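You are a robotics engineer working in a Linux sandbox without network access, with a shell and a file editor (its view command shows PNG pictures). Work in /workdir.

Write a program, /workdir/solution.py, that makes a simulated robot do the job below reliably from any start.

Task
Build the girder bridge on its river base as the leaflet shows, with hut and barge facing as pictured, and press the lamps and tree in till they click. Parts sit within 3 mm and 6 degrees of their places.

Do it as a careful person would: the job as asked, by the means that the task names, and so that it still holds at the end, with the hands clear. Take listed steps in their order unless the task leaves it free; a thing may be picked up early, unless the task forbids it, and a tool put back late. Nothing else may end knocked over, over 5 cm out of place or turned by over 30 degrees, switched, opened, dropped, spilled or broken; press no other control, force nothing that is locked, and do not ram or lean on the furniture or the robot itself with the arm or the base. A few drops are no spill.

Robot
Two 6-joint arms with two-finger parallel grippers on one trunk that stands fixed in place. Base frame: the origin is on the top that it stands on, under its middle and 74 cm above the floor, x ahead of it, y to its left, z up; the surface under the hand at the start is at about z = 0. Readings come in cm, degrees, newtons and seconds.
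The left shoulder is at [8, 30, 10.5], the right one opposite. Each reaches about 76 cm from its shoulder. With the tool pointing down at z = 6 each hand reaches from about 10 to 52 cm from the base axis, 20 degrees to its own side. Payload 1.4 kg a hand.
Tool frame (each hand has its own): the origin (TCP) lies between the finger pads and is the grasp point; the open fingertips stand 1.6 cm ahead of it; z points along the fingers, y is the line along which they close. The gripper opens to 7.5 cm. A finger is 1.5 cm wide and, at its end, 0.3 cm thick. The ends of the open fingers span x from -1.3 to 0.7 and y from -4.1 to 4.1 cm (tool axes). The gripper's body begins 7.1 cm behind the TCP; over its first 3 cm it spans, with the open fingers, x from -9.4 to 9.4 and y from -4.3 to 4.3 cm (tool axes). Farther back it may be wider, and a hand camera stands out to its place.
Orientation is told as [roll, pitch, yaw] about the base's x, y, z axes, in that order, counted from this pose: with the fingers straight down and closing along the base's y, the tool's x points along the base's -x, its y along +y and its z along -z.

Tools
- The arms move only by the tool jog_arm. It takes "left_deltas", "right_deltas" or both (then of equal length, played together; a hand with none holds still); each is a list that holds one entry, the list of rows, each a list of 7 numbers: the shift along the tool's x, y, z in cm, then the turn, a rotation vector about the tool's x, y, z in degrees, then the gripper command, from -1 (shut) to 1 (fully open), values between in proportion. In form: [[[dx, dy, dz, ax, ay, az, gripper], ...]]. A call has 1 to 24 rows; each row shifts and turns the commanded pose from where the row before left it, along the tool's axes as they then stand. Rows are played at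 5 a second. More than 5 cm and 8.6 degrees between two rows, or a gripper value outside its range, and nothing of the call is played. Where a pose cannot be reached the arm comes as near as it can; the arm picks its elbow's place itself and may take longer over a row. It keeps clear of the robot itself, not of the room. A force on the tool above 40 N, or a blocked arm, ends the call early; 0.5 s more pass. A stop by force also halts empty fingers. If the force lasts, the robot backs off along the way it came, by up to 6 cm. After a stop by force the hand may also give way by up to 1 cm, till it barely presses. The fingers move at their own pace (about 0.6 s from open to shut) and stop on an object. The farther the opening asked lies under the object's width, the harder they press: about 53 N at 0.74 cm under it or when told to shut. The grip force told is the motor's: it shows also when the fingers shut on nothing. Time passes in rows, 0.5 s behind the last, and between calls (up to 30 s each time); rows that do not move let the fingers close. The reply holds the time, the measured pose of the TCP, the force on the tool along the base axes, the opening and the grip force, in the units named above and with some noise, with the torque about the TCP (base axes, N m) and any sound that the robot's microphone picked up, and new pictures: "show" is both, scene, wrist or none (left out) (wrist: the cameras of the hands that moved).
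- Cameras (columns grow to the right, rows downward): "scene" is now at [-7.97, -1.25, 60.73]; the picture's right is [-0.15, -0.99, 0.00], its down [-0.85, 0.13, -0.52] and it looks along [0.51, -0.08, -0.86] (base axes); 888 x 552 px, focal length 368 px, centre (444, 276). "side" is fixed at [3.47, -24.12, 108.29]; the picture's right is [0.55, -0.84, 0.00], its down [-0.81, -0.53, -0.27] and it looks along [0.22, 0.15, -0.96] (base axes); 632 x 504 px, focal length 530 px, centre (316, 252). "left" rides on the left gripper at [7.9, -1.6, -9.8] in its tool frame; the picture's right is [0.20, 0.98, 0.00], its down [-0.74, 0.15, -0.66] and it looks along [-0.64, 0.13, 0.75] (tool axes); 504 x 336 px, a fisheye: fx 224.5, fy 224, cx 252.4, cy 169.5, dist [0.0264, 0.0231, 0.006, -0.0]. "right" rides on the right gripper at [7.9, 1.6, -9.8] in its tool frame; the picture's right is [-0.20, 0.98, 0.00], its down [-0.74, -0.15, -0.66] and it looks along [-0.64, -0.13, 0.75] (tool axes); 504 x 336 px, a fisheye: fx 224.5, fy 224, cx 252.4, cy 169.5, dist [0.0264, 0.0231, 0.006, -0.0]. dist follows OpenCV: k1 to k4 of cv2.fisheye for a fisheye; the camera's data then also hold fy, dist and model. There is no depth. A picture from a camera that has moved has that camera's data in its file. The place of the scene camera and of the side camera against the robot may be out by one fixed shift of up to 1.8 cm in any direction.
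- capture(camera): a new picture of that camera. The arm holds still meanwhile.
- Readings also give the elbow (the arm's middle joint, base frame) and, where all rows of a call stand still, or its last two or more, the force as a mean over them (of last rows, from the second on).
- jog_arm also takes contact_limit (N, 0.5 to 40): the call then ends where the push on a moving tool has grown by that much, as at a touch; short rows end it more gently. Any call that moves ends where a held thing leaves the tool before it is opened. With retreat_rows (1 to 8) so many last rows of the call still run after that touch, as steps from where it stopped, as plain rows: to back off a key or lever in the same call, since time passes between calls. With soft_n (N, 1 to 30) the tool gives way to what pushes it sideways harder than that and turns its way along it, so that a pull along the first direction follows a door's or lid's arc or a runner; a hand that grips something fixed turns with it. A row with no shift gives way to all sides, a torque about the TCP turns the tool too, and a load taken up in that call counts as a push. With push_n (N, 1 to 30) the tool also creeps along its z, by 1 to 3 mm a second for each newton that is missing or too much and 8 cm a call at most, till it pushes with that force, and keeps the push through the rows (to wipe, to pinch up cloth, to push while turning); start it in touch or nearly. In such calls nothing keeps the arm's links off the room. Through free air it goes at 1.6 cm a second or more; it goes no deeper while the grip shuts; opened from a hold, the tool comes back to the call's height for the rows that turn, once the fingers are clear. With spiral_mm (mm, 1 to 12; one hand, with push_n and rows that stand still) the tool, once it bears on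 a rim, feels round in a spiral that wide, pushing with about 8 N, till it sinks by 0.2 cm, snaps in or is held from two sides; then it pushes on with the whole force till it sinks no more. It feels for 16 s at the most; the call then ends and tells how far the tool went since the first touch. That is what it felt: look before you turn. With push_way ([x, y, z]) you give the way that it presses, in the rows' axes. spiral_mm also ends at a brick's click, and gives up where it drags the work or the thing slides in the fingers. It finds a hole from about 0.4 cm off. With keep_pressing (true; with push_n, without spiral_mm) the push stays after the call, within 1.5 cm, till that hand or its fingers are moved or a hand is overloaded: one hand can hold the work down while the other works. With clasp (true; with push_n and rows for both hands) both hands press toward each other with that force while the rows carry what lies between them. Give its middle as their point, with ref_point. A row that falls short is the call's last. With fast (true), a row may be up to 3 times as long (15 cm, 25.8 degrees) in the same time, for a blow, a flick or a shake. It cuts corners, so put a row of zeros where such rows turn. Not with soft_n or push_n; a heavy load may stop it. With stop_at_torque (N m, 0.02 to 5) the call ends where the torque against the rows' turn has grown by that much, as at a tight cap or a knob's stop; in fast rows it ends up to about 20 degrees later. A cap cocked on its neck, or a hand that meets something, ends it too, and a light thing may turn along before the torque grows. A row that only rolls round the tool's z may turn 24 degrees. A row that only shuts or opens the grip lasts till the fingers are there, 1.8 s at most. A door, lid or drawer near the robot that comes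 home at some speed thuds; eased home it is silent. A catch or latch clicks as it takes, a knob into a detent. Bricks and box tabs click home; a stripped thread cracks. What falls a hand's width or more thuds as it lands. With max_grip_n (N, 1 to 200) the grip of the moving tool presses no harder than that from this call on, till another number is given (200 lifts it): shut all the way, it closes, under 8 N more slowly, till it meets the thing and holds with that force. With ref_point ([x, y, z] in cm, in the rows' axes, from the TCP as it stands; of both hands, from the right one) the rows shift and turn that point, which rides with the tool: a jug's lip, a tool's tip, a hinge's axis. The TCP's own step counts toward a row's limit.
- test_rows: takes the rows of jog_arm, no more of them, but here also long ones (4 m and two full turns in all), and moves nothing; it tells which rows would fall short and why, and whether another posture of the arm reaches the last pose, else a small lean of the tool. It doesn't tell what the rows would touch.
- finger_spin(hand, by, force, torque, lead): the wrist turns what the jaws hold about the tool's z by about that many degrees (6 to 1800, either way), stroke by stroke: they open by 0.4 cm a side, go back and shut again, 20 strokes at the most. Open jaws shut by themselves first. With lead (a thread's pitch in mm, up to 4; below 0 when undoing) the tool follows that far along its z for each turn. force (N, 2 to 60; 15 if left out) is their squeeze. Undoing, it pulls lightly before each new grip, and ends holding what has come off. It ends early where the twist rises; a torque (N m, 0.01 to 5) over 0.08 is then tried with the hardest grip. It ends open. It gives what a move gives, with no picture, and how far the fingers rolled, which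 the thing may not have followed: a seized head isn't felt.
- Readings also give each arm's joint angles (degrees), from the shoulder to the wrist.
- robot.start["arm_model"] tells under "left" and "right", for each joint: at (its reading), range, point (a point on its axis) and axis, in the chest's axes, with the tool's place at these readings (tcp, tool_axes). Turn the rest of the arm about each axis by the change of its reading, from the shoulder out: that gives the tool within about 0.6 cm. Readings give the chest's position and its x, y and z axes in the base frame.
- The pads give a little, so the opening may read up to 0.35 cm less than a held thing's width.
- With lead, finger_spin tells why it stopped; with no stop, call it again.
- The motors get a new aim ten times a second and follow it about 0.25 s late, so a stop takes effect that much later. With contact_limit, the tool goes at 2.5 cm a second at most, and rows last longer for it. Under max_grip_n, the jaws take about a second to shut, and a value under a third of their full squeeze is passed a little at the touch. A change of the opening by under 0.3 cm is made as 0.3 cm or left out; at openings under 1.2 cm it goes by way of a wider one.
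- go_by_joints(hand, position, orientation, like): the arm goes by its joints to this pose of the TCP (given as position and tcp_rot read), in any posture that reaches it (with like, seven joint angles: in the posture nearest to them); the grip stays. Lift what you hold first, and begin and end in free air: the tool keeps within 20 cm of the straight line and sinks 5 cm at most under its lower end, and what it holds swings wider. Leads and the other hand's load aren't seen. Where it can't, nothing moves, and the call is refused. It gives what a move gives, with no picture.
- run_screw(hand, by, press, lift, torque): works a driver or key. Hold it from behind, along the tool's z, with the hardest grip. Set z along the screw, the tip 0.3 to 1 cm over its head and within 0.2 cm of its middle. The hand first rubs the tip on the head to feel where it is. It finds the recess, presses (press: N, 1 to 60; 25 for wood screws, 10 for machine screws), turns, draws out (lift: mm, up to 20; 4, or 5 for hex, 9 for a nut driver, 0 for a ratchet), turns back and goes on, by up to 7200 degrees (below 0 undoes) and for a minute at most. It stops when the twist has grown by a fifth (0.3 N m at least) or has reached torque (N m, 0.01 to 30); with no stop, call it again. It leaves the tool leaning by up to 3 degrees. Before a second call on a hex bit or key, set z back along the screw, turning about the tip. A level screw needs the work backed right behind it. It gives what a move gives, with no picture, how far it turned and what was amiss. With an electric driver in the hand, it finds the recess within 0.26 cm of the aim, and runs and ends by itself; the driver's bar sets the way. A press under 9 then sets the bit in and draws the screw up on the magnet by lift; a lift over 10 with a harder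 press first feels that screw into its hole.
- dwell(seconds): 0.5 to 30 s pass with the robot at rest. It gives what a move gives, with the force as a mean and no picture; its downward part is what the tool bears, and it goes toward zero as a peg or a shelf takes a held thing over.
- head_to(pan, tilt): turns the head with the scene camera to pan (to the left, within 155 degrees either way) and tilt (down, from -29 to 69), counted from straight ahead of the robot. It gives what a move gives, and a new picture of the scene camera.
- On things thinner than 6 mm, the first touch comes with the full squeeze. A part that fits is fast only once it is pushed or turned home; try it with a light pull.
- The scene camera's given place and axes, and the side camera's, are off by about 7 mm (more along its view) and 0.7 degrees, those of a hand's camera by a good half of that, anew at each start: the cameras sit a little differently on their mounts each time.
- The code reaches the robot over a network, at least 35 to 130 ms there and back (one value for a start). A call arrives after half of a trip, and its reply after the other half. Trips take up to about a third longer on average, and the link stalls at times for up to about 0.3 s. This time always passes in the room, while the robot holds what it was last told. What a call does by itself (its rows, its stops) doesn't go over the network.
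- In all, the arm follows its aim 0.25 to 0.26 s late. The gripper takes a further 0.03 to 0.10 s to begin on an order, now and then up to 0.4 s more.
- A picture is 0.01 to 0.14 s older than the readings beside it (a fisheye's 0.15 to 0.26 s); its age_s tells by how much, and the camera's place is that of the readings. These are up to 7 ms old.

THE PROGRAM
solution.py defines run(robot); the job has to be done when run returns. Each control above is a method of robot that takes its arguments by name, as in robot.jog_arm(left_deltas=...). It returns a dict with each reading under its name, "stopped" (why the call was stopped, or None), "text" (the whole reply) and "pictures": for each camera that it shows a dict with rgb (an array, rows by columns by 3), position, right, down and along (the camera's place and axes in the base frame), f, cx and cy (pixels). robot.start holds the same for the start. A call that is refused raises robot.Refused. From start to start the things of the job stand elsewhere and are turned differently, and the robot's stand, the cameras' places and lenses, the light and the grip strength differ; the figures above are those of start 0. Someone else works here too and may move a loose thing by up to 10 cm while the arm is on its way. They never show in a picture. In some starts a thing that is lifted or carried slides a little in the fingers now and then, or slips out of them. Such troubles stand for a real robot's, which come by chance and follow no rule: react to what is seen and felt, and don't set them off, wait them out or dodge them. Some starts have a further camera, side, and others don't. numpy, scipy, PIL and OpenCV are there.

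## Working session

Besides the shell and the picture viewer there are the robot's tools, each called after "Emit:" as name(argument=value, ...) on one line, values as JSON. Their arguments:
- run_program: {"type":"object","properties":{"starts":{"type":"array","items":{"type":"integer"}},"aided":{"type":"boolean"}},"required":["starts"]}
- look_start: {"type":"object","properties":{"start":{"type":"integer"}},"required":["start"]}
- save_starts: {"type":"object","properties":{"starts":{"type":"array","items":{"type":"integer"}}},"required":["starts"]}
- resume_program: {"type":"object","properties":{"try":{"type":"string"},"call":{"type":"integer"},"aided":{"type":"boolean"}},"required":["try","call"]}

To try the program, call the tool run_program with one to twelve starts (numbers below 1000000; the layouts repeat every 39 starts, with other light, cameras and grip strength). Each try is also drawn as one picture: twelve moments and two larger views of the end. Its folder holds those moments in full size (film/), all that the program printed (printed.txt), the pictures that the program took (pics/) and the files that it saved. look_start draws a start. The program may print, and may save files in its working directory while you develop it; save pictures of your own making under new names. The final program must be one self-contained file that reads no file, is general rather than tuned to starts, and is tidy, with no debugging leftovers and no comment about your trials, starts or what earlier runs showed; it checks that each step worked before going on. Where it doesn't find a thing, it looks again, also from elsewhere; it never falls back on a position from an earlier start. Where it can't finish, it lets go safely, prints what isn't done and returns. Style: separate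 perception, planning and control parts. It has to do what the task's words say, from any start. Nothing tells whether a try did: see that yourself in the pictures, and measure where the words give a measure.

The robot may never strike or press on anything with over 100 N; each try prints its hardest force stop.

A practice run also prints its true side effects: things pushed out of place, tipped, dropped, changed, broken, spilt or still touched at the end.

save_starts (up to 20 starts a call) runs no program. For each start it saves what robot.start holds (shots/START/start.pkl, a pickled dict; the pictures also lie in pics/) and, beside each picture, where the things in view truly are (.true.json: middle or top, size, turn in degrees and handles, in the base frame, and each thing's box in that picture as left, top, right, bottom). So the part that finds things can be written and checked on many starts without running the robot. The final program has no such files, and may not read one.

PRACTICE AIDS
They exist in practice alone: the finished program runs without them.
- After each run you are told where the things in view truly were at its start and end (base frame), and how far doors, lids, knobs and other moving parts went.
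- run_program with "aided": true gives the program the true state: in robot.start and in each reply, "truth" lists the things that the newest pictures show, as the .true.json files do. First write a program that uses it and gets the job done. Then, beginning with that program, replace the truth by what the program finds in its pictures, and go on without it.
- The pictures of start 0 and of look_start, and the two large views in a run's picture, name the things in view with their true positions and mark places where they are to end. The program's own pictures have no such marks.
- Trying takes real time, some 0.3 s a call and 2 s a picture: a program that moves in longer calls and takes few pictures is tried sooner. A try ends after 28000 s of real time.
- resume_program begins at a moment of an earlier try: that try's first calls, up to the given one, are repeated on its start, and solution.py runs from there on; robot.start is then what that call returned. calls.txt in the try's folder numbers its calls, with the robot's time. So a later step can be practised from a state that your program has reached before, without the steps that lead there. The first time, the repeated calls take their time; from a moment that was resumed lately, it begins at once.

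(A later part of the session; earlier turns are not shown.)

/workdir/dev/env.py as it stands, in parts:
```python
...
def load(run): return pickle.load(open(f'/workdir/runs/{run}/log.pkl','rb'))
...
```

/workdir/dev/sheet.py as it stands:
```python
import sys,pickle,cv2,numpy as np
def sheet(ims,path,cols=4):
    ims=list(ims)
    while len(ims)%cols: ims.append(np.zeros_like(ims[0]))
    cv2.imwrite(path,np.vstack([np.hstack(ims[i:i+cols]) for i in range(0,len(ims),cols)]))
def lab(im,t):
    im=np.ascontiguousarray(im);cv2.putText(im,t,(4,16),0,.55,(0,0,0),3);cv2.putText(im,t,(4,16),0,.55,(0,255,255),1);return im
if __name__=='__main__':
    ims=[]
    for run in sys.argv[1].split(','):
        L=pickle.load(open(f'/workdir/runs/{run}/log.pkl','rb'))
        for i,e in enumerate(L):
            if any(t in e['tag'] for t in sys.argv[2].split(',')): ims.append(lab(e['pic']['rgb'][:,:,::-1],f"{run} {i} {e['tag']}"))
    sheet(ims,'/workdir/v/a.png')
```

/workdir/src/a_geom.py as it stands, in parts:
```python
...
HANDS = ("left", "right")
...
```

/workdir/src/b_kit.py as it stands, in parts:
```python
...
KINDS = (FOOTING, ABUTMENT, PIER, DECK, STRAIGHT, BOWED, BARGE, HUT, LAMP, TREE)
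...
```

```bash
cd /workdir && cat src/g_plan.py
```

```text
# ======================================================================================================
# Planning
# ======================================================================================================

JOINT_REACH = np.array([45, 45, 35, 22, 17, 11])
TRANSIT_ROOM = 2.0
TUCKED = np.array([(-15, 70, 80, 0), (-45, 125, 80, 0)]) * DEG


def finger_skin(side):
    points = []
    for z in (1.55, 1.2, 0.8, 0.4, -0.1, -0.6, -1.2, -1.8, -2.5, -3.2, -4, -4.7, -6):
        rear, *faces = (np.interp(-z, -FINGER_SECTIONS[:, 0], column) for column in FINGER_SECTIONS.T[1:])
        points += [(x, side * y, z) for x in np.linspace(rear, FINGER_FRONT, int(4.6 - 0.9 * z)) for y in faces]
    return np.array(points)


class Probe:
    """Points on moving bodies, in small clusters. Each group is a frame's number, the room it wants, and points."""

    SIZE = 24

    def __init__(self, groups):
        clusters = [(number, room, cluster) for number, room, points in groups for cluster in self._split(points)]
        self.frames, self.room, points = (np.array(column) for column in zip(*clusters))
        self.centres = (points.min(axis=1) + points.max(axis=1)) / 2
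        self.radii = np.linalg.norm(points - self.centres[:, None], axis=2).max(axis=1) + self.room
        self.points = np.swapaxes(points, 1, 2).astype(np.float32)

    def _split(self, points):
        if len(points) <= self.SIZE:
            return [np.resize(points, (self.SIZE, 3))]
        ordered = points[np.argsort(points[:, np.ptp(points, axis=0).argmax()])]
        return [cluster for half in np.array_split(ordered, 2) for cluster in self._split(half)]


@functools.cache
def arm_probe(load=None, links=True):
    """The probe for the frames of Arm.frames, with a part of the given kind in the hand."""
    groups = [(5, 0.2, skin(LINKS[5], 1.5)), (6, 0.3, skin(CAMERA, 1.3)), (7, 0, finger_skin(1)),
              (8, 0, finger_skin(-1))]
    if links:
        groups += [(number, 0.4, skin(LINKS[number], 3.2)) for number in (2, 3, 4)]
        groups.append((1, 0.4, np.array([point for point in skin(LINKS[1], 3.2) if point[2] > 8])))
    return Probe(groups + ([(9, 0, skin(load.shape, 1.0))] if load else []))


@functools.cache
def hand_corners(load=None):
    tips = lattice([0], [0], [1.5])
    return Probe([(5, 0, skin(LINKS[5], 20)), (6, 0, skin(CAMERA, 20)), (7, 0, tips), (8, 0, tips)]
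                 + ([(9, 0.5, skin(load.shape, 4))] if load else []))


class Space:
    """Obstacles as boxes, from (shape, pose, padding) triples."""

    def __init__(self, obstacles):
        poses = np.array([pose for shape, pose, _ in obstacles for _ in shape.boxes])
        boxes = np.vstack([shape.boxes for shape, _, _ in obstacles])
        self.padding = np.array([padding for shape, _, padding in obstacles for _ in shape.boxes])
        self.halves = (np.ptp(boxes, axis=1) / 2).astype(np.float32)
        poses[:, :3, 3] = apply(poses, boxes.mean(axis=1, keepdims=True))[:, 0]
        self.inverses, self.centres = inverse(poses)[:, :3].astype(np.float32), poses[:, :3, 3].astype(np.float32)
        extents = np.einsum("nij,nj->ni", np.abs(poses[:, :3, :3]), self.halves) + self.padding[:, None]
        self.extents = extents.astype(np.float32)

    def clearance(self, probe, frames, enough):
        """For each set of frames the room around the probe, told exactly only up to enough."""
        frames = frames.astype(np.float32)
        centres = apply(frames[:, probe.frames], probe.centres[:, None])[:, :, 0].astype(np.float32)
        reach = (probe.radii + enough).astype(np.float32)
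        middle, span = (centres.max(axis=0) + centres.min(axis=0)) / 2, np.ptp(centres, axis=0) / 2
        apart = np.abs(middle[:, None] - self.centres) - span[:, None] - self.extents
        cluster, box = np.nonzero(apart.max(axis=2) < reach[:, None])
        apart = np.abs(centres[:, cluster] - self.centres[box]) - self.extents[box]
        case, pair = np.nonzero(functools.reduce(np.maximum, np.moveaxis(apart, 2, 0)) < reach[cluster])
        cluster, box = cluster[pair], box[pair]
        relative = self.inverses[box] @ frames[case, probe.frames[cluster]]
        beyond = np.abs(relative[:, :, :3] @ probe.points[cluster] + relative[:, :, 3:]) - self.halves[box, :, None]
        outside = np.sqrt(np.sum(np.maximum(beyond, 0) ** 2, axis=1).min(axis=1))
        distance = outside + np.minimum(beyond.max(axis=1).min(axis=1), 0) - self.padding[box] - probe.room[cluster]
        room = np.full(len(frames), float(enough))
        np.minimum.at(room, case, distance)
        return room


OWN_LINKS = [Space([(shape, np.eye(4), 0.0)]) for shape in LINKS[:3]]


def arm_room(space, frames, load=None, enough=TRANSIT_ROOM):
    """The room between an arm and the obstacles, or between its hand and its own links."""
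    room = space.clearance(arm_probe(load), frames, enough)
    for number, link in enumerate(OWN_LINKS):
        room = np.minimum(room, link.clearance(hand_corners(load), inverse(frames[:, [number]]) @ frames, enough))
    return room


def joint_distance(first, second):
    """Roughly how far the hand travels between two sets of joint angles."""
    return np.linalg.norm((first - second) * JOINT_REACH, axis=-1)


def cheapest_route(costs, goals):
    """The route from node 0 to the nearest goal (None if there is none), and each node's cost to that goal."""
    remaining, following, _ = dijkstra(costs, False, goals, return_predecessors=True, min_only=True)
    route = [0]
    while following[route[-1]] >= 0:
        route.append(following[route[-1]])
    return (route if np.isfinite(remaining[0]) else None), remaining


def plan_path(world, arm, goal, gap):
    """Joint angles to pass on a free way to the goal, from a roadmap that is examined only where it is used."""
    space, load = Space(world.obstacles([arm, arm.load])), arm.load and arm.load.kind
    ends = np.array([arm.joints, goal])
    end_room = arm_room(space, arm.frames(ends, gap), load)

    def free(joints):
        near_ends = np.minimum(end_room, 0.7 * end_room) - 0.05 + 0.1 * joint_distance(joints[:, None], ends)
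        wanted = np.minimum(near_ends.min(axis=1), TRANSIT_ROOM - 0.01)
        return arm_room(space, arm.frames(joints, gap), load) > wanted

    nodes, verdicts = ends, {}
    for attempt in range(9):
        costs = joint_distance(nodes[:, None], nodes) + 12
        while True:
            for (a, b), verdict in verdicts.items():
                if not verdict:
                    costs[a, b] = costs[b, a] = np.inf
            route = cheapest_route(costs, [1])[0]
            if route is None or len(verdicts) > 45 * (attempt + 1):
                break
            for a, b in itertools.pairwise(route):
                if (a, b) not in verdicts:
                    shares = (1 - np.cos(np.linspace(0, math.pi, int(costs[a, b] / 1.8)))) / 2
                    verdicts[a, b] = free(nodes[a] + shares[:, None] * (nodes[b] - nodes[a])).all()
                if not verdicts[a, b]:
                    break
            else:
                return nodes[route]
        near = arm.links(ends[np.arange(16) % 2])[:, 5]
        near[:, :3, 3] += RANDOM.uniform(3, 14, (16, 1)) * (UP + RANDOM.normal(0, 0.2 + 0.1 * attempt, (16, 3)))
        between = ends[0] + RANDOM.uniform(0, 1, (16, 1)) * (ends[1] - ends[0])
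        between[:, 1:5] += RANDOM.uniform(0.2, 1, (16, 1)) * (TUCKED[np.arange(16) % 2] - between[:, 1:5])
        fresh = np.vstack([arm.joints_for(near), between + RANDOM.normal(0, 0.05 + 0.05 * attempt, (16, 6))])
        fresh = np.clip(fresh[np.isfinite(fresh).all(axis=1)], arm.low + 3 * DEG, arm.high - 3 * DEG)
        nodes = np.vstack([nodes, fresh[free(fresh)]])
    return None


def plan_views(world, arm, target, distances, without=(), unlike=()):
    """Joint angles, best first, at which the hand's camera sees the target, if possible not from the given eyes."""
    azimuth, elevation, roll, distance = lattice(np.arange(16) * 22.5 * DEG, np.array([35, 48, 60, 75]) * DEG,
                                                 np.arange(-3, 4) * 20 * DEG, distances).T
    cameras = turn(2, azimuth) @ turn(0, -90 * DEG - elevation) @ turn(2, roll)
    sight = cameras[:, :3, 2].copy()
    cameras[:, :3, 3] = target - sight * distance[:, None]
    joints = arm.joints_for(cameras @ turn(0, -14 * DEG) @ inverse(arm.mount))
    costs = 0.1 * distance + 0.012 * joint_distance(joints, arm.joints) + 2 * np.abs(elevation - 55 * DEG)
    for eye in unlike:
        costs += 4 * np.maximum(sight @ unit(target - eye), 0) ** 8
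    chosen = np.flatnonzero(arm.leeway(joints) > 6 * DEG)
    chosen = chosen[np.argsort(costs[chosen])]
    space, bodies = Space(world.obstacles([arm, arm.load], parked=True)), world.bodies([*world.arms, *without])
    for start in range(0, len(chosen), 60):
        batch = chosen[start:start + 60]
        in_view = cast(bodies, target, -sight[batch])[0] * distance[batch] < 1
        room = arm_room(space, arm.frames(joints[batch], WIDEST), arm.load and arm.load.kind)
        for number in batch[in_view & (room > 1.8)]:
            yield costs[number], joints[number]


def hand_frames(arm, tools, gaps):
    """Like Arm.frames for the hand alone, from tool poses."""
    frames = arm.frames(np.tile(arm.joints, (len(tools), 1)), gaps)
    return tools[:, None] @ inverse(frames[:, 5:6]) @ frames


@functools.cache
def grasps_of(kind):
    """All ways to hold a kind of part: the tool's poses in its frame, the widths, and a cost for each."""
    poses, widths, costs = [], [], []
    for axis, faces, cost, points in kind.grips:
        for point, sign, angle in itertools.product(points, (1, -1), np.arange(36) * 10 * DEG):
            closing, ahead = sign * np.eye(3)[axis], np.eye(3)[(axis + 1) % 3]
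            pose = frame(np.array([np.cross(closing, ahead), closing, ahead]).T, point)
            pose = pose @ turn(1, angle) @ shift(*-FINGERTIP)
            if not poses or np.abs((kind.symmetries @ pose)[:, None] - poses).max(axis=(2, 3)).min() > 1e-6:
                poses.append(pose)
                widths.append(faces)
                costs.append(cost + 0.25 * math.hypot(*point[:2]))
    poses, widths, costs = np.array(poses), np.array(widths), np.array(costs)
    frames = hand_frames(Arm("left", shift(7.9, 0, -8.6)), poses, widths + 0.1)
    clear = Space([(kind.shape, np.eye(4), 0.0)]).clearance(arm_probe(None, False), frames, 0.1) > 0.01
    return poses[clear], widths[clear], costs[clear]


class Stop:
    """A pose in which a part rests, with the variants in which a hand may meet it there.

    A girder may lean a little in its slot. With skew, the fingers may close askew and so pull the part straight.
    """

    def __init__(self, kind, pose, cost=0.0, spare=1.4, skew=False):
        leans = (0, -3.5, 3.5, -7, 7) if kind in GIRDERS and pose[2, 2] > 0.9 else (0,)
        skews = list(itertools.product((0, -11, 11), (0, -20, 20))) if skew and not kind.round else [(0, 0)]
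        variants = [(kind.levelled(pose) @ twin, shift(z=0.45) @ turn(0, lean * DEG) @ shift(z=-0.45),
                     shift(*FINGERTIP) @ turn(0, roll * DEG) @ turn(2, spin * DEG) @ shift(*-FINGERTIP),
                     cost + 0.025 * lean ** 2 + 0.25 * abs(roll) + 0.1 * abs(spin), spare + 1.2 * bool(roll or spin))
                    for twin in kind.symmetries for lean in leans for roll, spin in skews]
        self.rests, self.leans, self.skews, self.extra, self.spares = (np.array(column) for column in zip(*variants))
        self.costs = self.examined = None
        self.stances = {}

    def tools(self, variants, grasps):
        return self.rests[variants] @ self.leans[variants] @ grasps @ self.skews[variants]


class Stance:
    """How an arm takes a part that rests in a pose, or leaves it there.

    reach is the tool's pose against the resting part, grasp that against the held part, and away the way that the
    open hand goes back.
    """

    def __init__(self, arm, rest, tool, grasp, width, gap, away, in_air=False):
        self.arm, self.rest, self.tool, self.reach, self.grasp = arm, rest, tool, inverse(rest) @ tool, grasp
        self.width, self.gap, self.away, self.in_air = width, gap, away, in_air


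def posture_costs(arm, tools):
    """How awkward tool poses are for an arm; infinite where it cannot take them."""
    joints = arm.joints_for(tools)
    leeway = arm.leeway(joints) / DEG
    overlook = tools[:, 2, :3] @ unit(arm.mount[:3, 3])
    costs = (0.2 + (np.maximum(14 - leeway, 0) / 9) ** 2 + 1.5 * (1 + tools[:, 2, 2])
             + 3 * np.maximum(0.5 - overlook, 0) + 0.3 * joints[:, 4] ** 2)
    return np.where(leeway > 3, costs, np.inf)


class Transfer:
    """Finds the cheapest chain of stances that brings a part to one of the goal poses.

    The graph has a node for each stop (a pose in which the part rests) and for each hold (an arm with a grasp).
    Stops link the holds that work there, and holds of different arms are linked by hand-overs in the air.
    Links are first priced by the arm's posture alone and examined only when the cheapest route uses them.
    """

    HANDOVER, BATCH = 10.0, 32

    def __init__(self, world, part, goals, stopovers=(), skew=False, handovers=False, shunned=()):
        self.world, self.part, self.goals = world, part, list(range(1, len(goals) + 1))
        self.spaces = {arm: Space(world.obstacles([arm, part], parked=True)) for arm in world.arms}
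        self.itself = Space([(part.kind.shape, np.eye(4), 0.0)])
        self.grasps, self.widths, self.grasp_costs = grasps_of(part.kind)
        holder = next((arm for arm in world.arms if arm.load is part), None)
        if holder:
            self.grasps = np.concatenate([self.grasps, [inverse(holder.hold)]])
            self.widths, self.grasp_costs = np.append(self.widths, holder.gap + 0.2), np.append(self.grasp_costs, 0)
        self.count = len(self.grasps)
        self.stops = [Stop(part.kind, part.pose, skew=skew), *goals, *stopovers]
        for stop in self.stops:
            stop.costs = np.hstack([self._estimate(stop, arm, shunned) for arm in world.arms])
            stop.examined = np.zeros(stop.costs.shape, bool)
        if holder:
            self.stops[0].costs[:], self.stops[0].examined[:] = np.inf, True
            self.stops[0].costs[0, (world.arms.index(holder) + 1) * self.count - 1] = 0.1
        self.passes, self.meetings = self._estimate_passes() if handovers else np.zeros((0, 0)), {}
        self.cost, self.chain = self._solve()

    def _estimate(self, stop, arm, shunned):
        corners = apply(self.grasps, np.vstack([lattice((-9.5, 0), (-4.3, 4.3), [-7]), arm.mount[:3, 3]]))
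        variant, grasp = np.nonzero((corners @ stop.rests[:, 2, :3].T + stop.rests[:, 2, 3]).min(axis=1).T > 0.3)
        tools = stop.tools(variant, self.grasps[grasp])
        costs = np.full((len(stop.rests), self.count), np.inf, np.float32)
        costs[variant, grasp] = posture_costs(arm, tools) + 0.7 * self.grasp_costs[grasp] + stop.extra[variant]
        for tool in (tool for other_arm, tool in shunned if other_arm is arm):
            apart = angle_between(tools, tool) / (35 * DEG) + np.linalg.norm((tools - tool)[:, :3, 3], axis=1) / 4
            costs[variant, grasp] += 4 * np.maximum(1 - apart, 0)
        return costs

    def _estimate_passes(self):
        tips, ahead = apply(self.grasps, [FINGERTIP])[:, 0], self.grasps[:, :3, 2]
        likely = (ahead @ ahead.T < 0.1) & (np.linalg.norm(tips[:, None] - tips, axis=2) > 1.5)
        onward = np.einsum("abi,ai->ab", tips - tips[:, None], ahead) > -0.5
        return np.where(likely & onward & onward.T, self.HANDOVER + 1 + ahead @ ahead.T, np.inf)

    def _solve(self):
        first_hold = len(self.stops)
        links = np.array([stop.costs.min(axis=0) for stop in self.stops])
        for _ in range(120):
            (stops, holds), (left, right) = np.nonzero(np.isfinite(links)), np.nonzero(np.isfinite(self.passes))
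            ends = np.append(stops, first_hold + left), first_hold + np.append(holds, self.count + right)
            graph = csr_array((np.append(links[stops, holds], self.passes[left, right]), ends),
                              shape=(first_hold + 2 * self.count,) * 2)
            route, remaining = cheapest_route(graph, self.goals)
            if route is None:
                break
            spent, chain, sound = dijkstra(graph, False, 0), [], True
            for a, b in itertools.pairwise(route):
                number, hold = min(a, b), max(a, b) - first_hold
                if number >= first_hold:
                    pair = number - first_hold, hold - self.count
                    if pair not in self.meetings and sound:
                        self._examine_pass(*pair)
                        sound = False
                    chain += self.meetings.get(pair, [])[::1 if a < b else -1]
                    continue
                stop = self.stops[number]
                link = stop.costs[:, hold].argmin(), hold
                if not stop.examined[link]:
                    self._examine_stop(stop, np.minimum(spent[number] + remaining, remaining[number] + spent)[first_hold:])
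                    links[number], sound = stop.costs.min(axis=0), False
                chain.append(stop.stances.get(link))
            if sound:
                return remaining[0], chain
        return np.inf, None

    def _examine_stop(self, stop, further_costs):
        """Examines the most promising stances at a stop: the grip, the lift and the open hand's way back."""
        promise = np.where(stop.examined, np.inf, stop.costs + further_costs)
        best = np.argsort(promise, axis=None)[:min(self.BATCH, np.isfinite(promise).sum())]
        all_variants, all_holds = np.unravel_index(best, promise.shape)
        stop.examined[all_variants, all_holds] = True
        for side in np.unique(all_holds // self.count):
            arm, chosen = self.world.arms[side], all_holds // self.count == side
            variants, holds = all_variants[chosen], all_holds[chosen]
            grasps, widths = self.grasps[holds % self.count], self.widths[holds % self.count]
            tools, gaps = stop.tools(variants, grasps), np.minimum(widths + stop.spares[variants], WIDEST)
            room = self._room(arm, tools, gaps, np.tile(self.part.kind.lift * UP, (len(holds), 1)), (0, 0.5, 1))
            aways, away_room = self._ways_back(arm, tools, gaps, stop.rests[variants], room > 0.03)
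            extra = 2 * (1 - room) ** 2 + 6 * np.maximum(0.4 - away_room, 0)
            stop.costs[variants, holds] += np.where(np.minimum(room, away_room) > 0.03, extra, np.inf)
            for variant, hold, *details in zip(variants, holds, tools, grasps, widths, gaps, aways):
                stop.stances[variant, hold] = Stance(arm, stop.rests[variant], *details)

    def _ways_back(self, arm, tools, gaps, rests, wanted):
        """The best straight way off the part for each tool pose, backward, upward or between, and its room."""
        aways, room = np.zeros((len(tools), 3)), np.full(len(tools), -1.0)
        beyond = apply(rests, self.part.kind.shape.points) - apply(tools, [FINGERTIP])
        for rise in (0, 0.5, 1):
            cases = np.flatnonzero(wanted & (room < 0.4))
            if len(cases):
                ways = unit(rise * UP - (1 - rise) * tools[cases, :3, 2])
                ways *= np.clip(np.einsum("npi,ni->np", beyond[cases], ways).max(axis=1) + 1.8, 2.5, 8)[:, None]
                found = self._room(arm, tools[cases], gaps[cases], ways, (0, 0.3, 0.65, 1), rests[cases])
                better = found > room[cases]
                aways[cases[better]], room[cases[better]] = ways[better], found[better]
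        return aways, room

    def _room(self, arm, tools, gaps, ways, shares, part_poses=None):
        """The least room of an open hand on straight ways, with the part as an obstacle if its poses are given."""
        moved = np.repeat(tools, len(shares), axis=0)
        moved[:, :3, 3] += (ways[:, None] * np.array(shares)[:, None]).reshape(-1, 3)
        joints = arm.joints_for(moved)
        frames = arm.frames(np.nan_to_num(joints), np.repeat(gaps, len(shares)))
        room = np.where(arm.leeway(joints) > 2 * DEG, arm_room(self.spaces[arm], frames, None, 1.0), -1)
        if part_poses is not None:
            local = np.repeat(inverse(part_poses), len(shares), axis=0)[:, None] @ frames
            room = np.minimum(room, self.itself.clearance(arm_probe(None, False), local, 1.0))
        return room.reshape(len(tools), -1).min(axis=1)

    def _hand_room(self, side, grasp):
        """The room between one arm's hand in a grasp and the other's hand on its way into each grasp."""
        gaps = np.minimum(self.widths + 1.6, WIDEST)
        frames = hand_frames(self.world.arms[side], self.grasps[[grasp] * 2], [gaps[grasp], self.widths[grasp]])
        hand = Space([(shape, pose, 0.0) for poses in frames for shape, pose in zip(ARM_SHAPES[5:], poses[5:])])
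        other = self.world.arms[1 - side]
        return np.min([hand.clearance(arm_probe(None, False), hand_frames(other, self.grasps @ shift(z=-back), gaps), 1.0)
                       for back in (0, 2.5, 5)], axis=0)

    def _examine_pass(self, left, right):
        """Looks for a pose in the air in which both arms can hold the part with these grasps."""
        self.passes[left, self._hand_room(0, left) < 0.45] = np.inf
        self.passes[self._hand_room(1, right) < 0.45, right] = np.inf
        estimate, self.passes[left, right] = self.passes[left, right], np.inf
        if not np.isfinite(estimate):
            return
        angles = RANDOM.uniform(-math.pi, math.pi, (3, 3000))
        poses = turn(2, angles[0]) @ turn(1, np.arccos(angles[1] / math.pi)) @ turn(2, angles[2])
        poses[:, :3, 3] = apply(self.world.stand, RANDOM.uniform((16, -14, 18), (42, 14, 38), (3000, 3)))
        holds = list(zip(self.world.arms, (left, right)))
        leeway = np.min([arm.leeway(arm.joints_for(poses @ self.grasps[grasp])) for arm, grasp in holds], axis=0)
        for number in np.argsort(-leeway)[:min(12, np.sum(leeway > 8 * DEG))]:
            pose, stances = poses[number], []
            for arm, grasp in holds:
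                tool, width = pose @ self.grasps[grasp], self.widths[grasp]
                stances.append(Stance(arm, pose, tool, self.grasps[grasp], width, min(width + 1.6, WIDEST),
                                      -5.5 * tool[:3, 2], True))
            if all(self._room(s.arm, s.tool[None], [s.gap], s.away[None], (0, 0.3, 0.6, 1), pose[None]) > 0.3
                   for s in stances) and self._arms_apart(stances):
                self.passes[left, right] = estimate + max(0, 1 - leeway[number] / (20 * DEG))
                self.meetings[left, right] = stances
                return

    def _arms_apart(self, stances):
        """Whether each arm keeps well away from the room and from the links behind the other's hand."""
        frames = [s.arm.frames(s.arm.joints_for(s.tool)[None], s.gap) for s in stances]
        links = [Space([(shape, pose, 0.0) for shape, pose in zip(LINKS[:5], poses[0])]) for poses in frames]
        return all(other.clearance(arm_probe(), own, 3) > 2.2 and arm_room(self.spaces[stance.arm], own) > 1.9
                   for stance, own, other in zip(stances, frames, links[::-1]))


def stopovers(world, part, spots=8, yaws=8):
    """Stops at which the part can be left for a while: free slots for a girder, else free level ground."""
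    if part.kind in GIRDERS:
        slots = RACK_SLOTS + [seat.pose for seat in SEATS if seat.kind in GIRDERS and world.seated(seat.hosts[0])]
        others = np.array([other.pose[:3, 3] for other in world.parts if other is not part] + [99 * UP])
        return [Stop(part.kind, slot, 3.0, 1.1) for slot in slots if np.linalg.norm(others - slot[:3, 3], axis=1).min() > 1.8]
    radius = part.kind.shape.radius
    places = lattice(np.arange(-44, 8, 2.5), np.arange(-46, 52, 2.5))
    heights = np.array([ground_height(*(places + corner).T) for corner in lattice(*[(-radius, radius)] * 2)])
    places = np.column_stack([places, heights[0]])[(np.ptp(heights, axis=0) == 0) & (heights[0] <= BOARD_TOP)]
    places = places[np.all((places[:, :2] > np.array([TABLE.low[0], CABLES_Y]) + radius)
                           & (places[:, :2] < TABLE.high[:2] - radius - 2), axis=1)]
    frames = np.array([[shift(*place)] for place in places])
    room = Space(world.obstacles([*world.arms, part, TABLE, BOARD])).clearance(Probe([(0, 0, [UP])]), frames, radius + 6)
    reaches = np.array([np.linalg.norm(places[:, :2] - (arm.stand @ arm.foot)[:2, 3], axis=1) for arm in world.arms])
    merit = room - 0.1 * reaches.max(axis=0) - 0.1 * np.abs(reaches - 40).min(axis=0)
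    merit[(room < radius + 1) | (apply(inverse(world.stand), places)[:, 0] < 11)] = -np.inf
    poses = []
    for _ in range(spots):
        if np.isfinite(merit.max()):
            place = places[merit.argmax()]
            merit[np.linalg.norm(places - place, axis=1) < 9] = -np.inf
            turns = turn(2, RANDOM.uniform(0, 1) + np.arange(yaws) * 2 * math.pi / yaws)
            poses += [shift(*place) @ yaw @ rest for rest in part.kind.steady_rests for yaw in turns]
    return [Stop(part.kind, pose, 2.5) for pose in poses]


def plan_transfer(world, seat, parts, shunned):
    """The best transfer of one of the parts to the seat; harder means are tried only if the simple ones are poor."""
    best = None
    for good_enough, roundabout, handovers in ((5.5, False, False), (20, True, False), (np.inf, True, True)):
        for part in parts:
            transfer = Transfer(world, part, [Stop(part.kind, seat.pose, spare=0.9)],
                                stopovers(world, part) if roundabout else (),
                                roundabout and part.kind not in GIRDERS, handovers, shunned)
            if transfer.chain and (best is None or transfer.cost < best.cost):
                best = transfer
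        if best and best.cost < good_enough:
            break
    return best


def plan_clearing(world, places, keep, shunned):
    """A transfer that takes the loose part nearest to some crowded places well away from them."""
    def distance(point):
        return np.linalg.norm(np.array(places) - point, axis=1).min()

    for part in sorted(world.loose(), key=lambda other: distance(other.centre)):
        if part not in keep and distance(part.centre) < 17 and part.kind not in GIRDERS:
            goals = [stop for stop in stopovers(world, part, 12) if distance(stop.rests[0, :3, 3]) > 19]
            transfer = goals and Transfer(world, part, goals, (), True, False, shunned)
            if transfer and transfer.chain:
                return transfer
    return None
```

```bash
cd /workdir && ls dev runs && cat dev/env.py dev/ed.py dev/mk.sh dev/sim0.py dev/show.py
```

```text
dev:
ba.py
cal.pkl
cal2.pkl
cam0.py
cams.pkl
crops.py
crops2.py
ed.py
env.py
env0.py
ex0.py
kin0.py
kits.pkl
mk.sh
mock0.py
old_geom.py
old_view.py
pm.py
run1.py
run2.py
run3.py
self.pkl
sheet.py
show.py
sim0.py
t1.py
t10.py
t11.py
t12.py
t13.py
t14.py
t15.py
t16.py
t17.py
t18.py
t19.py
t2.py
t20.py
t21.py
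t22.py
t23.py
t24.py
t25.py
t26.py
t27.py
t28.py
t29.py
t3.py
t30.py
t31.py
t32.py
t33.py
t34.py
t4.py
t5.py
t6.py
t7.py
t8.py
t9.py
x1.py
x2.py

runs:
003_start0
004_start1
004_start5
005_start1
005_start20
005_start26
005_start36
005_start4
005_start8
006_start1
006_start20
007_start0
007_start13
007_start29
008_start0
008_start13
import sys,glob;sys.path[:0]=['/workdir/dev','/workdir']
for f in sorted(glob.glob('/workdir/src/*.py')): exec(compile(open(f).read(),f,'exec'))
import pickle,time,kin0
from sheet import sheet,lab
np.set_printoptions(precision=3,suppress=True,linewidth=200,legacy='1.25')
def load(run): return pickle.load(open(f'/workdir/runs/{run}/log.pkl','rb'))
def wire(im,v,bodies,z=1,col=(0,255,255),off=(0,0)):
    for S,P in bodies:
        E=apply(P,S.edges[:,:1]+(S.edges[:,1:]-S.edges[:,:1])*np.linspace(0,1,6)[:,None]);ok=((E-v.eye)@v.pose[:3,2]>.5).all(1)
        cv2.polylines(im,list(np.round(((v.project(E[ok])-off+.5)*z-.5)*16).astype(np.int32)),False,col,1,cv2.LINE_AA,4)
    return im
def sub(path,a,b,n=1):
    path='/workdir/src/'+[f for f in __import__('os').listdir('/workdir/src') if f.startswith(path)][0] if '/' not in path else path
    s=open(path).read(); assert s.count(a)>=1,(path,a); assert n==0 or s.count(a)==1,('many',path,a); open(path,'w').write(s.replace(a,b))
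def between(path,a,b,new):
    path='/workdir/src/'+[f for f in __import__('os').listdir('/workdir/src') if f.startswith(path)][0] if '/' not in path else path
    s=open(path).read(); i=s.index(a); j=s.index(b,i+1) if b else len(s); open(path,'w').write(s[:i]+new+s[j:])
#!/bin/bash
cd /workdir; cat src/*.py "$@" > solution.py; python -c "import ast;ast.parse(open('solution.py').read())"; wc -l solution.py
"""offline worlds from truth"""
from env import *
import surv
kits=pickle.load(open('/workdir/dev/kits.pkl','rb'))
NAME={'pier footing':FOOTING,'stone abutment':ABUTMENT,'brick pier':PIER,'track deck':DECK,'straight girder':STRAIGHT,'bowed girder':BOWED,'lineside hut':HUT}
MOUNTS={'left':twist([7.864,-1.629,-9.799,-0.599,-0.488,1.304]),'right':twist([7.875,1.64,-9.734,-0.515,-0.633,1.69])}
TILT=[]
def truth_world(s):
    S=inverse(kits[s]['K']);w=World([Arm(h,MOUNTS[h]) for h in HANDS]);w.stand=S;w.unknown=[]
    for a in w.arms: a.stand=S;a.joints=np.radians([75*a.side,-10,80,70,0,0])
    for t in surv.things(s):
        k=NAME.get(t['name'])
        if k is None or 'girder' in t['name']: continue
        c=apply(S,t['centre']);r=min(k.rests,key=lambda r:abs(math.acos(np.clip(r[2,2],-1,1))-t['tilt']*DEG))
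        P=turn(2,t['yaw']*DEG)@r;P[:3,3]+=c-apply(P,k.shape.centre);P=k.settled(P);P=k.settled(shift(*(c-apply(P,k.shape.centre)))@P);TILT.append((s,k.name,t['tilt'],round(math.acos(np.clip(P[2,2],-1,1))/DEG)));w.parts.append(Part(k,P,.2))
    for k,P in zip((STRAIGHT,BOWED,STRAIGHT,STRAIGHT,BOWED,STRAIGHT),RACK_SLOTS): w.parts.append(Part(k,P,.1))
    for P in HOLDER_HOLES[:2]: w.parts.append(Part(LAMP,P,.1))
    return w
def describe(ch):
    return ' '.join('%s%s(t%.0f w%.1f)'%(s.arm.hand[0],'*' if s.in_air else '',math.degrees(math.acos(-s.tool[2,2]*.999999)),s.width) for s in ch if s)
from env import *
KN={k.name:k for k in KINDS}
def dots(im,v,shape,pose,others,z,off,col):
    e=Edges(v,shape,pose,others,1,900)
    if e.count:
        for p in (e.pixels-off+.5)*z-.5: cv2.circle(im,tuple((p*16).astype(int)),12,col,-1,cv2.LINE_AA,4)
def hand(e):
    return [(s,e['tool']@shift(y=sd*e['gap']/2)) for s,sd in zip(FINGERS,(1,-1))]+[(LINKS[5],e['tool'])]
def draw(e,i,z=3,w=210,h=190,plain=False):
    v=View(e['pic']);v.pose=e['pose'];f=[x for x in e['fits'] if x[0] in KN]
    f=max(f,key=lambda x:x[2]) if f else None
    c=v.project(apply(f[1],KN[f[0]].shape.centre)) if f else v.middle
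    off=np.clip(c-[w/2,h/2],0,v.size-[w,h]).astype(int)
    im=v.rgb[off[1]:off[1]+h,off[0]:off[0]+w,::-1];im=(255*(im/255)**.75).astype(np.uint8);im=cv2.resize(im,None,fx=z,fy=z,interpolation=cv2.INTER_CUBIC)
    if not plain:
        o=hand(e)+[(KN[n].shape,p) for j,(n,p) in enumerate(e['parts']) if not f or np.linalg.norm((p-f[1])[:3,3])>1.5 or n!=f[0]]
        if f: dots(im,v,KN[f[0]].shape,f[1],o+BENCH,z,off,(0,255,255));o.append((KN[f[0]].shape,f[1]))
        dots(im,v,LANDMARKS,e['kit'],o+BENCH[3:],z,off,(255,0,255))
    return lab(im,f"{i} {f[0]} {f[2]:.2f}" if f else str(i))
if __name__=='__main__':
    ims=[]
    for a in sys.argv[1:]:
        r,I=a.split(':');L=load(r)
        for i in I.split(','): ims.append(draw(L[int(i.strip('pw'))],i,plain='p' in i,**(dict(z=1.75,w=360,h=326) if 'w' in i else {})))
    sheet([cv2.resize(i,(630,570)) for i in ims],'/workdir/v/a.png',3)
```

```bash
cd /workdir && cat dev/x1.py dev/t33.py dev/t34.py dev/t23.py
```

```text
# experiment: truth-based parts, direct transfers
import pickle,time
np.set_printoptions(precision=2,suppress=True,linewidth=200,legacy='1.25')
LOG=open('log.txt','w');SHOTS=[]
def log(*a): print(*a,file=LOG,flush=True)
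def tw(M): return untwist(M)/[.1,.1,.1,DEG,DEG,DEG]
_fit=Fit.__init__
def fit(self,shape,guess,*a,**k):
    _fit(self,shape,guess,*a,**k);n=next((x.name for x in KINDS if x.shape is shape),'land' if shape is LANDMARKS else 'group')
    log('      fit',n,'q%.2f n%d'%(self.quality,self.support),tw(inverse(guess)@self.pose))
    SHOTS[-1]['fits'].append((n,self.pose,self.quality))
Fit.__init__=fit
def look(self,arm):
    pic=self.robot.capture(camera=arm.hand)['pictures'][arm.hand];e=dict(pic=pic,fits=[],hand=arm.hand);SHOTS.append(e);log('    picture',len(SHOTS)-1)
    v=wrist_view(self.world,arm,pic);e.update(pose=v.pose,kit=v.kit,tool=arm.tool,gap=arm.gap,joints=arm.joints,load=arm.load and self.world.parts.index(arm.load),parts=[(p.kind.name,p.pose) for p in self.world.parts]);return v
Rig.look=look
_play=Rig.play
def play(self,arm,joints=(),still=0,**o):
    r=_play(self,arm,joints,still,**o)
    extra=[l for l in self.reply['text'].split('\n') if not l.startswith(('time_s','left_','right_','chest','head'))]
    log('   %.1f'%self.reply['time_s'],arm.hand[0],len(joints),o,'miss',(arm.tool-arm.links(joints[-1])[5])[:3,3]*10 if len(joints) else '','F',self.force(arm),'gap',arm.gap,self.reply[arm.hand+'_gripper_force'],r or '',*extra);return r
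Rig.play=play
NAME={'pier footing':FOOTING,'stone abutment':ABUTMENT,'brick pier':PIER,'track deck':DECK,'lineside hut':HUT}
def take(rig,part,st):
    w,arm=rig.world,st.arm;part.pose=st.rest;rig.make_way(arm)
    rig.travel(arm,arm.joints_for(shift(*st.away)@st.tool));rig.grip(arm,st.gap)
    refit_resting(w,part,rig.look(arm));tool=part.pose@st.reach
    rig.reach(arm,shift(*st.away)@tool,tool,pace=.8)
    refit_resting(w,part,rig.look(arm),.2,2);tool=part.pose@st.reach;log('  grasp err',tw(inverse(tool)@arm.tool))
    if np.linalg.norm((arm.tool-tool)[:3,3])>.2: rig.reach(arm,tool)
    rig.grip(arm,0);log('  width',st.width,arm.gap)
    if abs(arm.gap+.15-st.width)>.6: rig.grip(arm,st.gap);rig.slide(arm,shift(*st.away)@arm.tool);raise Setback('missed')
    e=untwist(inverse(part.pose@st.reach)@arm.tool)*[1,0,1,0,1,0]
    arm.load,arm.hold=part,inverse(st.grasp@twist(e))
    rig.slide(arm,shift(z=part.kind.lift)@arm.tool,pace=.6);refit_held(w,arm,rig.look(arm))
def put(rig,part,st,seat):
    w,arm,k=rig.world,st.arm,part.kind;want=st.tool@inverse(st.grasp)
    rig.travel(arm,arm.joints_for(shift(z=k.lift)@want@inverse(arm.hold)))
    def see():
        v=rig.look(arm);refit_held(w,arm,v);t=(seat_offset(w,seat,v) if seat else v.kit)@want
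        if k.round: t=k.nearest_twin(t,part.pose)
        log('  part vs seat',(part.pose-t)[:3,3]*10,tw(inverse(t)@part.pose)[3:]);return t
    t=see();h=k.lift-.8
    for i in range(4):
        rig.slide(arm,shift(z=h)@t@inverse(arm.hold),pace=.4);t=see()
        if np.abs((apply(part.pose,k.shape.points)-apply(t,k.shape.points))[k.shape.points[:,2]<.2,:2]).max()<.11: break
    rig.slide(arm,shift(z=h-.2)@t@inverse(arm.hold),shift(z=-.2)@t@inverse(arm.hold),pace=.25);t=see()
    if k.round and seat:
        for d in(.3,.3,.3,.3):
            rig.slide(arm,shift(z=-d)@arm.tool,pace=.15);t=see()
            if (part.pose-t)[2,3]<.08: break
    else:
        rig.slide(arm,shift(z=-.2)@arm.tool,pace=.15)
    rig.grip(arm,st.gap);arm.load=None
    rig.slide(arm,shift(*st.away)@arm.tool,pace=.7)
    v=rig.look(arm);part.pose=st.rest;refit_resting(w,part,v,.2,2);log('  FINAL',k.name,tw(inverse(v.kit@st.rest)@part.pose))
    part.pose=inverse(v.kit)@part.pose
    if seat: part.seat,part.slack,part.pose=seat,.05,seat.pose
def run(robot):
    rig=Rig(robot);w=rig.world;tr=robot.start['truth']
    g=np.array(min([t['centre'] for t in tr if 'girder' in t['name']]));S=shift(-g[0]-16.5,35.2-g[1],0);w.stand=S
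    for a in w.arms: a.stand=S
    for a in w.arms: rig.park(a)
    tr=robot.capture(camera='scene')['truth']+tr;seen=set()
    for t in tr:
        k=NAME.get(t['name'])
        if k is None or any(np.linalg.norm(p.centre-apply(S,t['centre']))<1.5 for p in w.parts): continue
        c=apply(S,t['centre']);r=min(k.rests,key=lambda r:abs(math.acos(np.clip(r[2,2],-1,1))-t['tilt']*DEG))
        P=turn(2,t['yaw']*DEG)@r;P[:3,3]+=c-apply(P,k.shape.centre);P=k.settled(P);P=k.settled(shift(*(c-apply(P,k.shape.centre)))@P);w.parts.append(Part(k,P,.4))
    for k,P in zip((STRAIGHT,BOWED,STRAIGHT,STRAIGHT,BOWED,STRAIGHT),RACK_SLOTS): w.parts.append(Part(k,P,.1))
    for P in HOLDER_HOLES[:2]: w.parts.append(Part(LAMP,P,.1))
    for a in w.arms:
        eyes=[];rig.make_way(a)
        for i in range(3):
            q=next(plan_views(w,a,np.array([-3,np.clip((S@a.foot)[1,3],-8,8),3.]),(24,30,38,48),unlike=eyes))[1];rig.travel(a,q);eyes.append(rig.look(a).eye)
        log(a.errors/np.r_[1,1,1,[DEG]*15,1,1,1,[DEG]*3])
    w.unknown=[]
    try:
      for seat in SEATS:
        T=plan_transfer(w,seat,w.loose(seat.kind),()) if w.loose(seat.kind) and all(w.seated(h) for h in seat.hosts) else None
        log('SEAT',seat.name,T and (T.cost,[(s.arm.hand,round(math.degrees(math.acos(-s.tool[2,2]*.99999))),s.width) for s in T.chain]))
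        if not T or any(s.in_air for s in T.chain): continue
        for a,b in zip(T.chain[::2],T.chain[1::2]): take(rig,T.part,a);put(rig,T.part,b,seat if b is T.chain[-1] else None)
    except Exception: import traceback;log(traceback.format_exc())
    log('cpu',time.process_time());pickle.dump(SHOTS,open('log.pkl','wb'))
from sim0 import *
def scene(s):
    w=truth_world(s);d=pickle.load(open(f'/workdir/shots/{s}/start.pkl','rb'));v=View(d['pictures']['scene'])
    for a in w.arms: a.joints=a.told_joints(told_tool(d,a.hand))
    T=w.parts;w.parts=T[-8:];v.pose=kits[s]['scene'];return w,v,T[:-8]
def detect(w,v,z=2,far=200):
    t=time.time();S=[p for p in odd_spots(w,v) if np.linalg.norm(p-v.eye)<far];im=cv2.resize(v.rgb[:,:,::-1],None,fx=z,fy=z)
    for p in S:
        G=identify(w,v,p,w.missing())
        c=tuple(map(int,v.project(p)*z));cv2.circle(im,c,3,(0,0,255),-1)
        if not G: continue
        g=G[0]
        if g.trust>.3: wire(im,v,[(g.kind.shape,g.pose)],z)
        for col,th in(((0,0,0),3),((255,255,255),1)): cv2.putText(im,'%s %.0f %.0f'%(g.kind.name[:2],g.quality*100,g.likeness*100),(c[0]-30,c[1]+45),0,.5,col,th)
    print(len(S),time.time()-t);return im
if __name__=='__main__':
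  sheet([detect(*scene(s)[:2])[200:900,100:] for s in map(int,sys.argv[1:])],'/workdir/v/a.png',1)
from t33 import *
for s in map(int,sys.argv[1:]):
    w,v,T=scene(s);T+=w.parts;w.parts=[];t=time.time()
    vis=[np.mean(cast(w.bodies(),v.eye,unit(X-v.eye))[0]*(distance(X,v.eye)-1.2)<1) for X in (apply(p.pose,skin(p.kind.shape,1)) for p in T)]
    discover(w,v,200);out=[]
    for p in w.parts:
        m=[q for q in T if q.kind is p.kind and distance(q.centre,p.centre)<2.5]
        if m:
            q=m[0];q.seen=1;a=angle_between(p.kind.nearest_twin(p.pose,q.pose),q.pose)/DEG;d=distance(q.centre,p.centre)
            if d>.6 or a>10 and q.pose[2,2]>.5 or p.sighting.trust<.4: out.append('%s(d%.1f a%.0f t%.2f)'%(p.kind.name[:3],d,a,p.sighting.trust))
        else:
          if p.kind not in(BARGE,TREE) or p.sighting.trust<.42:
            c=np.clip(v.project(p.centre)-35,0,v.size-70).astype(int);im=cv2.resize(v.rgb[c[1]:c[1]+70,c[0]:c[0]+70,::-1],None,fx=3,fy=3);cv2.imwrite('/tmp/f/%02d_%d.png'%(s,len(out)),lab(wire(im,v,[(p.kind.shape,p.pose)],3,off=c),'%d %s %.0f %.0f'%(s,p.kind.name[:3],p.sighting.quality*100,p.sighting.likeness*100)))
          out.append('%s%s:%.2f'%('' if p.kind in(BARGE,TREE) else 'FALSE ',p.kind.name[:3],p.sighting.trust)+'L'*int(p.pose[2,2]<.8))
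    out+=['MISS %s %.1f'%(q.kind.name[:3],x) for q,x in zip(T,vis) if not hasattr(q,'seen') and x>.75]
    print(s,'%.0fs'%(time.time()-t),*out,flush=True)
from sim0 import *
def trial(w,s):
    out=[];t0=time.process_time()
    for seat in SEATS:
      for attempt in range(4):
        t=time.time();L=w.loose(seat.kind)
        if not L: p=Part(seat.kind,seat.pose,.05);p.seat=seat;w.parts.append(p);break
        T=plan_transfer(w,seat,L,());n=[]
        if T is None:
            C=plan_clearing(w,[p.centre for p in L]+[seat.pose[:3,3]],L,())
            if C and attempt<3: out.append('clear '+C.part.kind.name);C.part.pose=C.chain[-1].rest;continue
            out.append('FAIL %s %s'%(seat.name,L[0].centre));L[0].pose,L[0].seat=seat.pose,seat;break
        for a,b in zip(T.chain[::2],T.chain[1::2]):
            if a.in_air or b.in_air: continue
            arm=a.arm;T.part.pose=a.rest
            for o in w.arms:
                if o is not arm: o.joints=np.radians([75*o.side,-10,80,70,0,0])
            p=plan_path(w,arm,arm.joints_for(shift(*a.away)@a.tool),a.gap);n.append(p is not None and len(p))
            arm.joints=arm.joints_for(shift(z=seat.kind.lift)@a.tool);arm.load=T.part;arm.hold=inverse(a.grasp)
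            p=plan_path(w,arm,arm.joints_for(shift(z=seat.kind.lift)@b.tool),a.width);n.append(p is not None and len(p))
            arm.load=None;arm.joints=arm.joints_for(shift(*b.away)@b.tool)
        if T.cost>8 or not all(n): out.append('%s:%.0f/%d%s%s'%(''.join(x[0] for x in seat.name.split()),T.cost,len(T.chain)//2,'*'*any(x.in_air for x in T.chain),'' if all(n) else ' NOPATH%s'%n))
        T.part.pose,T.part.seat,T.part.slack=seat.pose,seat,.05
        break
    print(s,-w.stand[:2,3].round(),'cpu %.0f'%(time.process_time()-t0),*out,flush=True)
if __name__=='__main__':
  for s in map(int,sys.argv[1:]): trial(truth_world(s),s)
  print([t for t in TILT if abs(t[2]-t[3])>3])
```

View /workdir/start0/pics/000_scene.png

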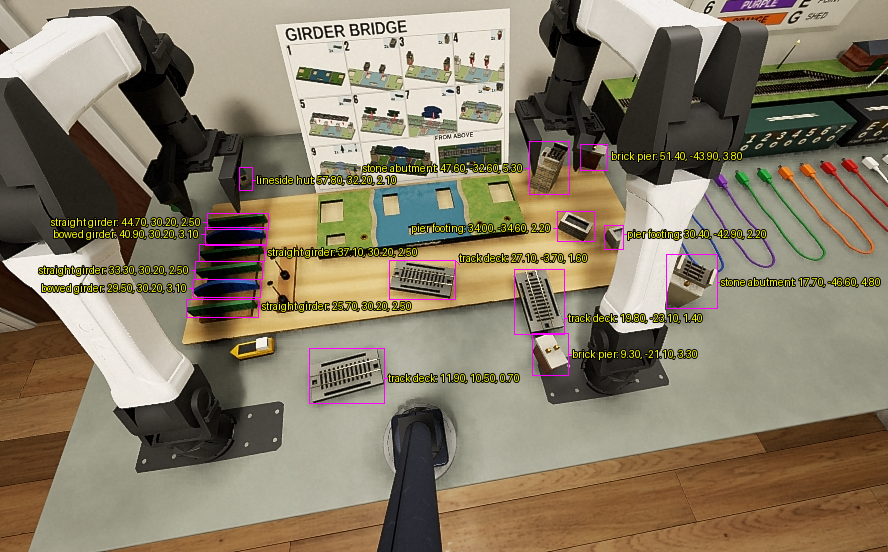

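```bash
cd /workdir/dev && grep -l self.pkl *.py; cat x2.py | head -40; cat $(grep -l self.pkl *.py | tail -1); python - <<'E'
from env import *
for k in KINDS: print(k.name,round(k.shape.radius,1),[(tuple(r[2,:3].round(1)+0),any(r is s for s in k.steady_rests)) for r in k.rests])
Q=np.array([[pickle.load(open(f'/workdir/shots/{s}/start.pkl','rb'))[h+'_position'] for h in HANDS] for s in range(39)]);print(Q.min(0),Q.max(0))
E
```

```text
t28.py
t29.py
import pickle,time
def run(robot):
    rig=Rig(robot);w=rig.world;S=shift(-42,0,0);w.stand=S
    for a in w.arms: a.stand=S
    for a in w.arms: rig.park(a)
    rng=np.random.default_rng(int(abs(robot.start['left_position'][2]*1000+robot.start['right_position'][0]*100)));out=[]
    for n in range(300):
        arm=w.arms[n%2]
        while True:
            c=[(6,30*arm.side),(6,30*arm.side),(0,0),(6,-30*arm.side)][n//2%4];a=rng.uniform(-1.9,1.9);r=rng.uniform(5,14)
            p=np.array([c[0]+r*math.cos(a),c[1]+r*math.sin(a),rng.uniform(1,8)])
            T=shift(*p)@turn(2,rng.uniform(0,6.3))@turn(1,math.pi-rng.uniform(0,1.0))@turn(2,rng.uniform(0,6.3))
            d=unit([math.cos(a),math.sin(a),rng.uniform(0,1.5)])
            Q=arm.told_joints(np.array([shift(*(d*k))@T for k in np.linspace(12,0,19)]))
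            if arm.leeway(Q).min()>2*DEG and np.abs(np.diff(Q,axis=0)).max()<.3: break
        mid=Q[0].copy();mid[1:5]=np.radians([0,70,70,0])
        Q=np.vstack([arm.joints,(arm.joints+mid)/2,mid,mid+(Q[0]-mid)*.3,mid+(Q[0]-mid)*.6,mid+(Q[0]-mid)*.85,Q]);P=arm.told_tool(Q)
        rows=[[*(untwist(s)/[1,1,1,DEG,DEG,DEG]).tolist(),1] for s in inverse(P[:-1])@P[1:]]
        try: r=robot.test_rows(**{arm.hand+'_deltas':[rows]});t=r['text']
        except robot.Refused as e: t='REFUSED '+str(e)
        out.append((arm.hand,Q,t,w.arms[1-n%2].joints))
    print(list(r));pickle.dump(out,open('log.pkl','wb'))
from sim0 import *
from scipy.optimize import least_squares
B=pickle.load(open('self.pkl','rb'))
arms={h:Arm(h,MOUNTS[h]) for h in HANDS}
for a in arms.values(): a.errors[:]=0
F=[];U=[];T=[]
for h,q0,q1,s in B:
    fr=arms[h].frames((q1+(q0-q1)*min(s/.667,1.5))[None],7.5)[0];y=fr[5,1,3]
    P=[apply(fr[5],skin(LINKS[5],1.)),apply(fr[6],skin(CAMERA,1.)),np.vstack([apply(fr[7],finger_skin(1)),apply(fr[8],finger_skin(-1))])];lab_=np.concatenate([[i]*len(p) for i,p in enumerate(P)]);P=np.vstack(P)
    if abs(y)>13 and y*arms[h].side>0: F.append(P-[6,30*np.sign(y),0]);U.append(apply(inverse(fr[1]),P));T.append(apply(inverse(fr[5]),P))
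F,U,T=map(np.array,(F,U,T))
def sd(P,lo,hi):
    b=np.maximum(lo-P,P-hi);return np.linalg.norm(np.maximum(b,0),axis=-1)+np.minimum(b.max(-1),0)
def both(p): return sd(F,[-p[0],-p[1],-9],p[:3])-p[3],sd(U,[-5,-p[5],p[6]],[p[4],p[5],40])-p[7]
f=lambda p:np.r_[np.minimum(*both(p)).min(1),.5*(p[3]-1),.5*(p[7]-1)]
r=least_squares(f,[3.6,10,6.5,.5,3.5,4.8,-3.5,.5],loss='soft_l1',f_scale=.3);print(r.x,np.percentile(r.fun,[0,2,10,50,90,98,100]))
a,b=both(r.x);w=a.min(1)<b.min(1);i=np.minimum(a,b).argmin(1);res=r.fun[:-2]
for ww in (1,0):
  for k in range(3):
    m=(lab_[i]==k)&(w==ww);print(ww,k,m.sum(),np.percentile(res[m],[0,10,50,90,100]) if m.any() else '')
o=np.argsort(res)
for j in [*o[:5],*o[-12:]]: print('%.1f'%res[j],w[j],T[j,i[j]].round(1),(F if w[j] else U)[j,i[j]].round(1))
footing 3.4 [((0.0, 0.0, -1.0), True), ((0.0, 0.0, 1.0), True), ((-1.0, 0.0, 0.0), True), ((0.0, 1.0, 0.0), True)]
abutment 5.6 [((1.0, 0.0, 0.0), True), ((-1.0, 0.0, 0.0), True), ((0.0, 1.0, 0.0), True), ((0.0, -1.0, 0.0), True), ((0.0, 0.0, 1.0), True), ((0.0, 0.0, -1.0), False)]
pier 3.6 [((-1.0, 0.0, 0.1), True), ((0.0, 1.0, 0.1), True), ((0.0, 0.0, 1.0), True), ((0.0, 0.3, -0.9), True)]
deck 6.2 [((0.0, 0.0, 1.0), True), ((0.0, 0.0, -1.0), True), ((0.0, -1.0, 0.0), False)]
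straight girder 5.4 [((0.0, 1.0, 0.0), True), ((0.0, 0.0, -1.0), True), ((0.0, 0.0, 1.0), False)]
bowed girder 5.4 [((0.0, -1.0, 0.0), True), ((0.0, 0.0, 1.0), False)]
barge 3.5 [((0.0, -1.0, 0.0), True), ((0.0, 1.0, 0.0), True), ((0.0, 0.0, 1.0), True), ((-0.3, 0.0, -1.0), True), ((1.0, 0.0, 0.0), False)]
hut 2.9 [((0.0, 1.0, 0.0), True), ((0.0, -1.0, 0.0), True), ((1.0, 0.0, 0.0), True), ((-1.0, 0.0, 0.0), True), ((0.0, 0.6, -0.8), False), ((0.0, -0.6, -0.8), False), ((0.0, 0.0, 1.0), True)]
lamp 3.7 [((1.0, 0.0, 0.0), True), ((0.0, 0.0, 1.0), False)]
tree 4.2 [((1.0, 0.0, -0.2), True), ((0.0, 0.0, 1.0), False)]
[[ 15.79  29.74  11.21]
 [ 39.7  -29.84  11.23]] [[ 39.98  62.64  14.07]
 [ 40.04 -29.74  13.45]]
```

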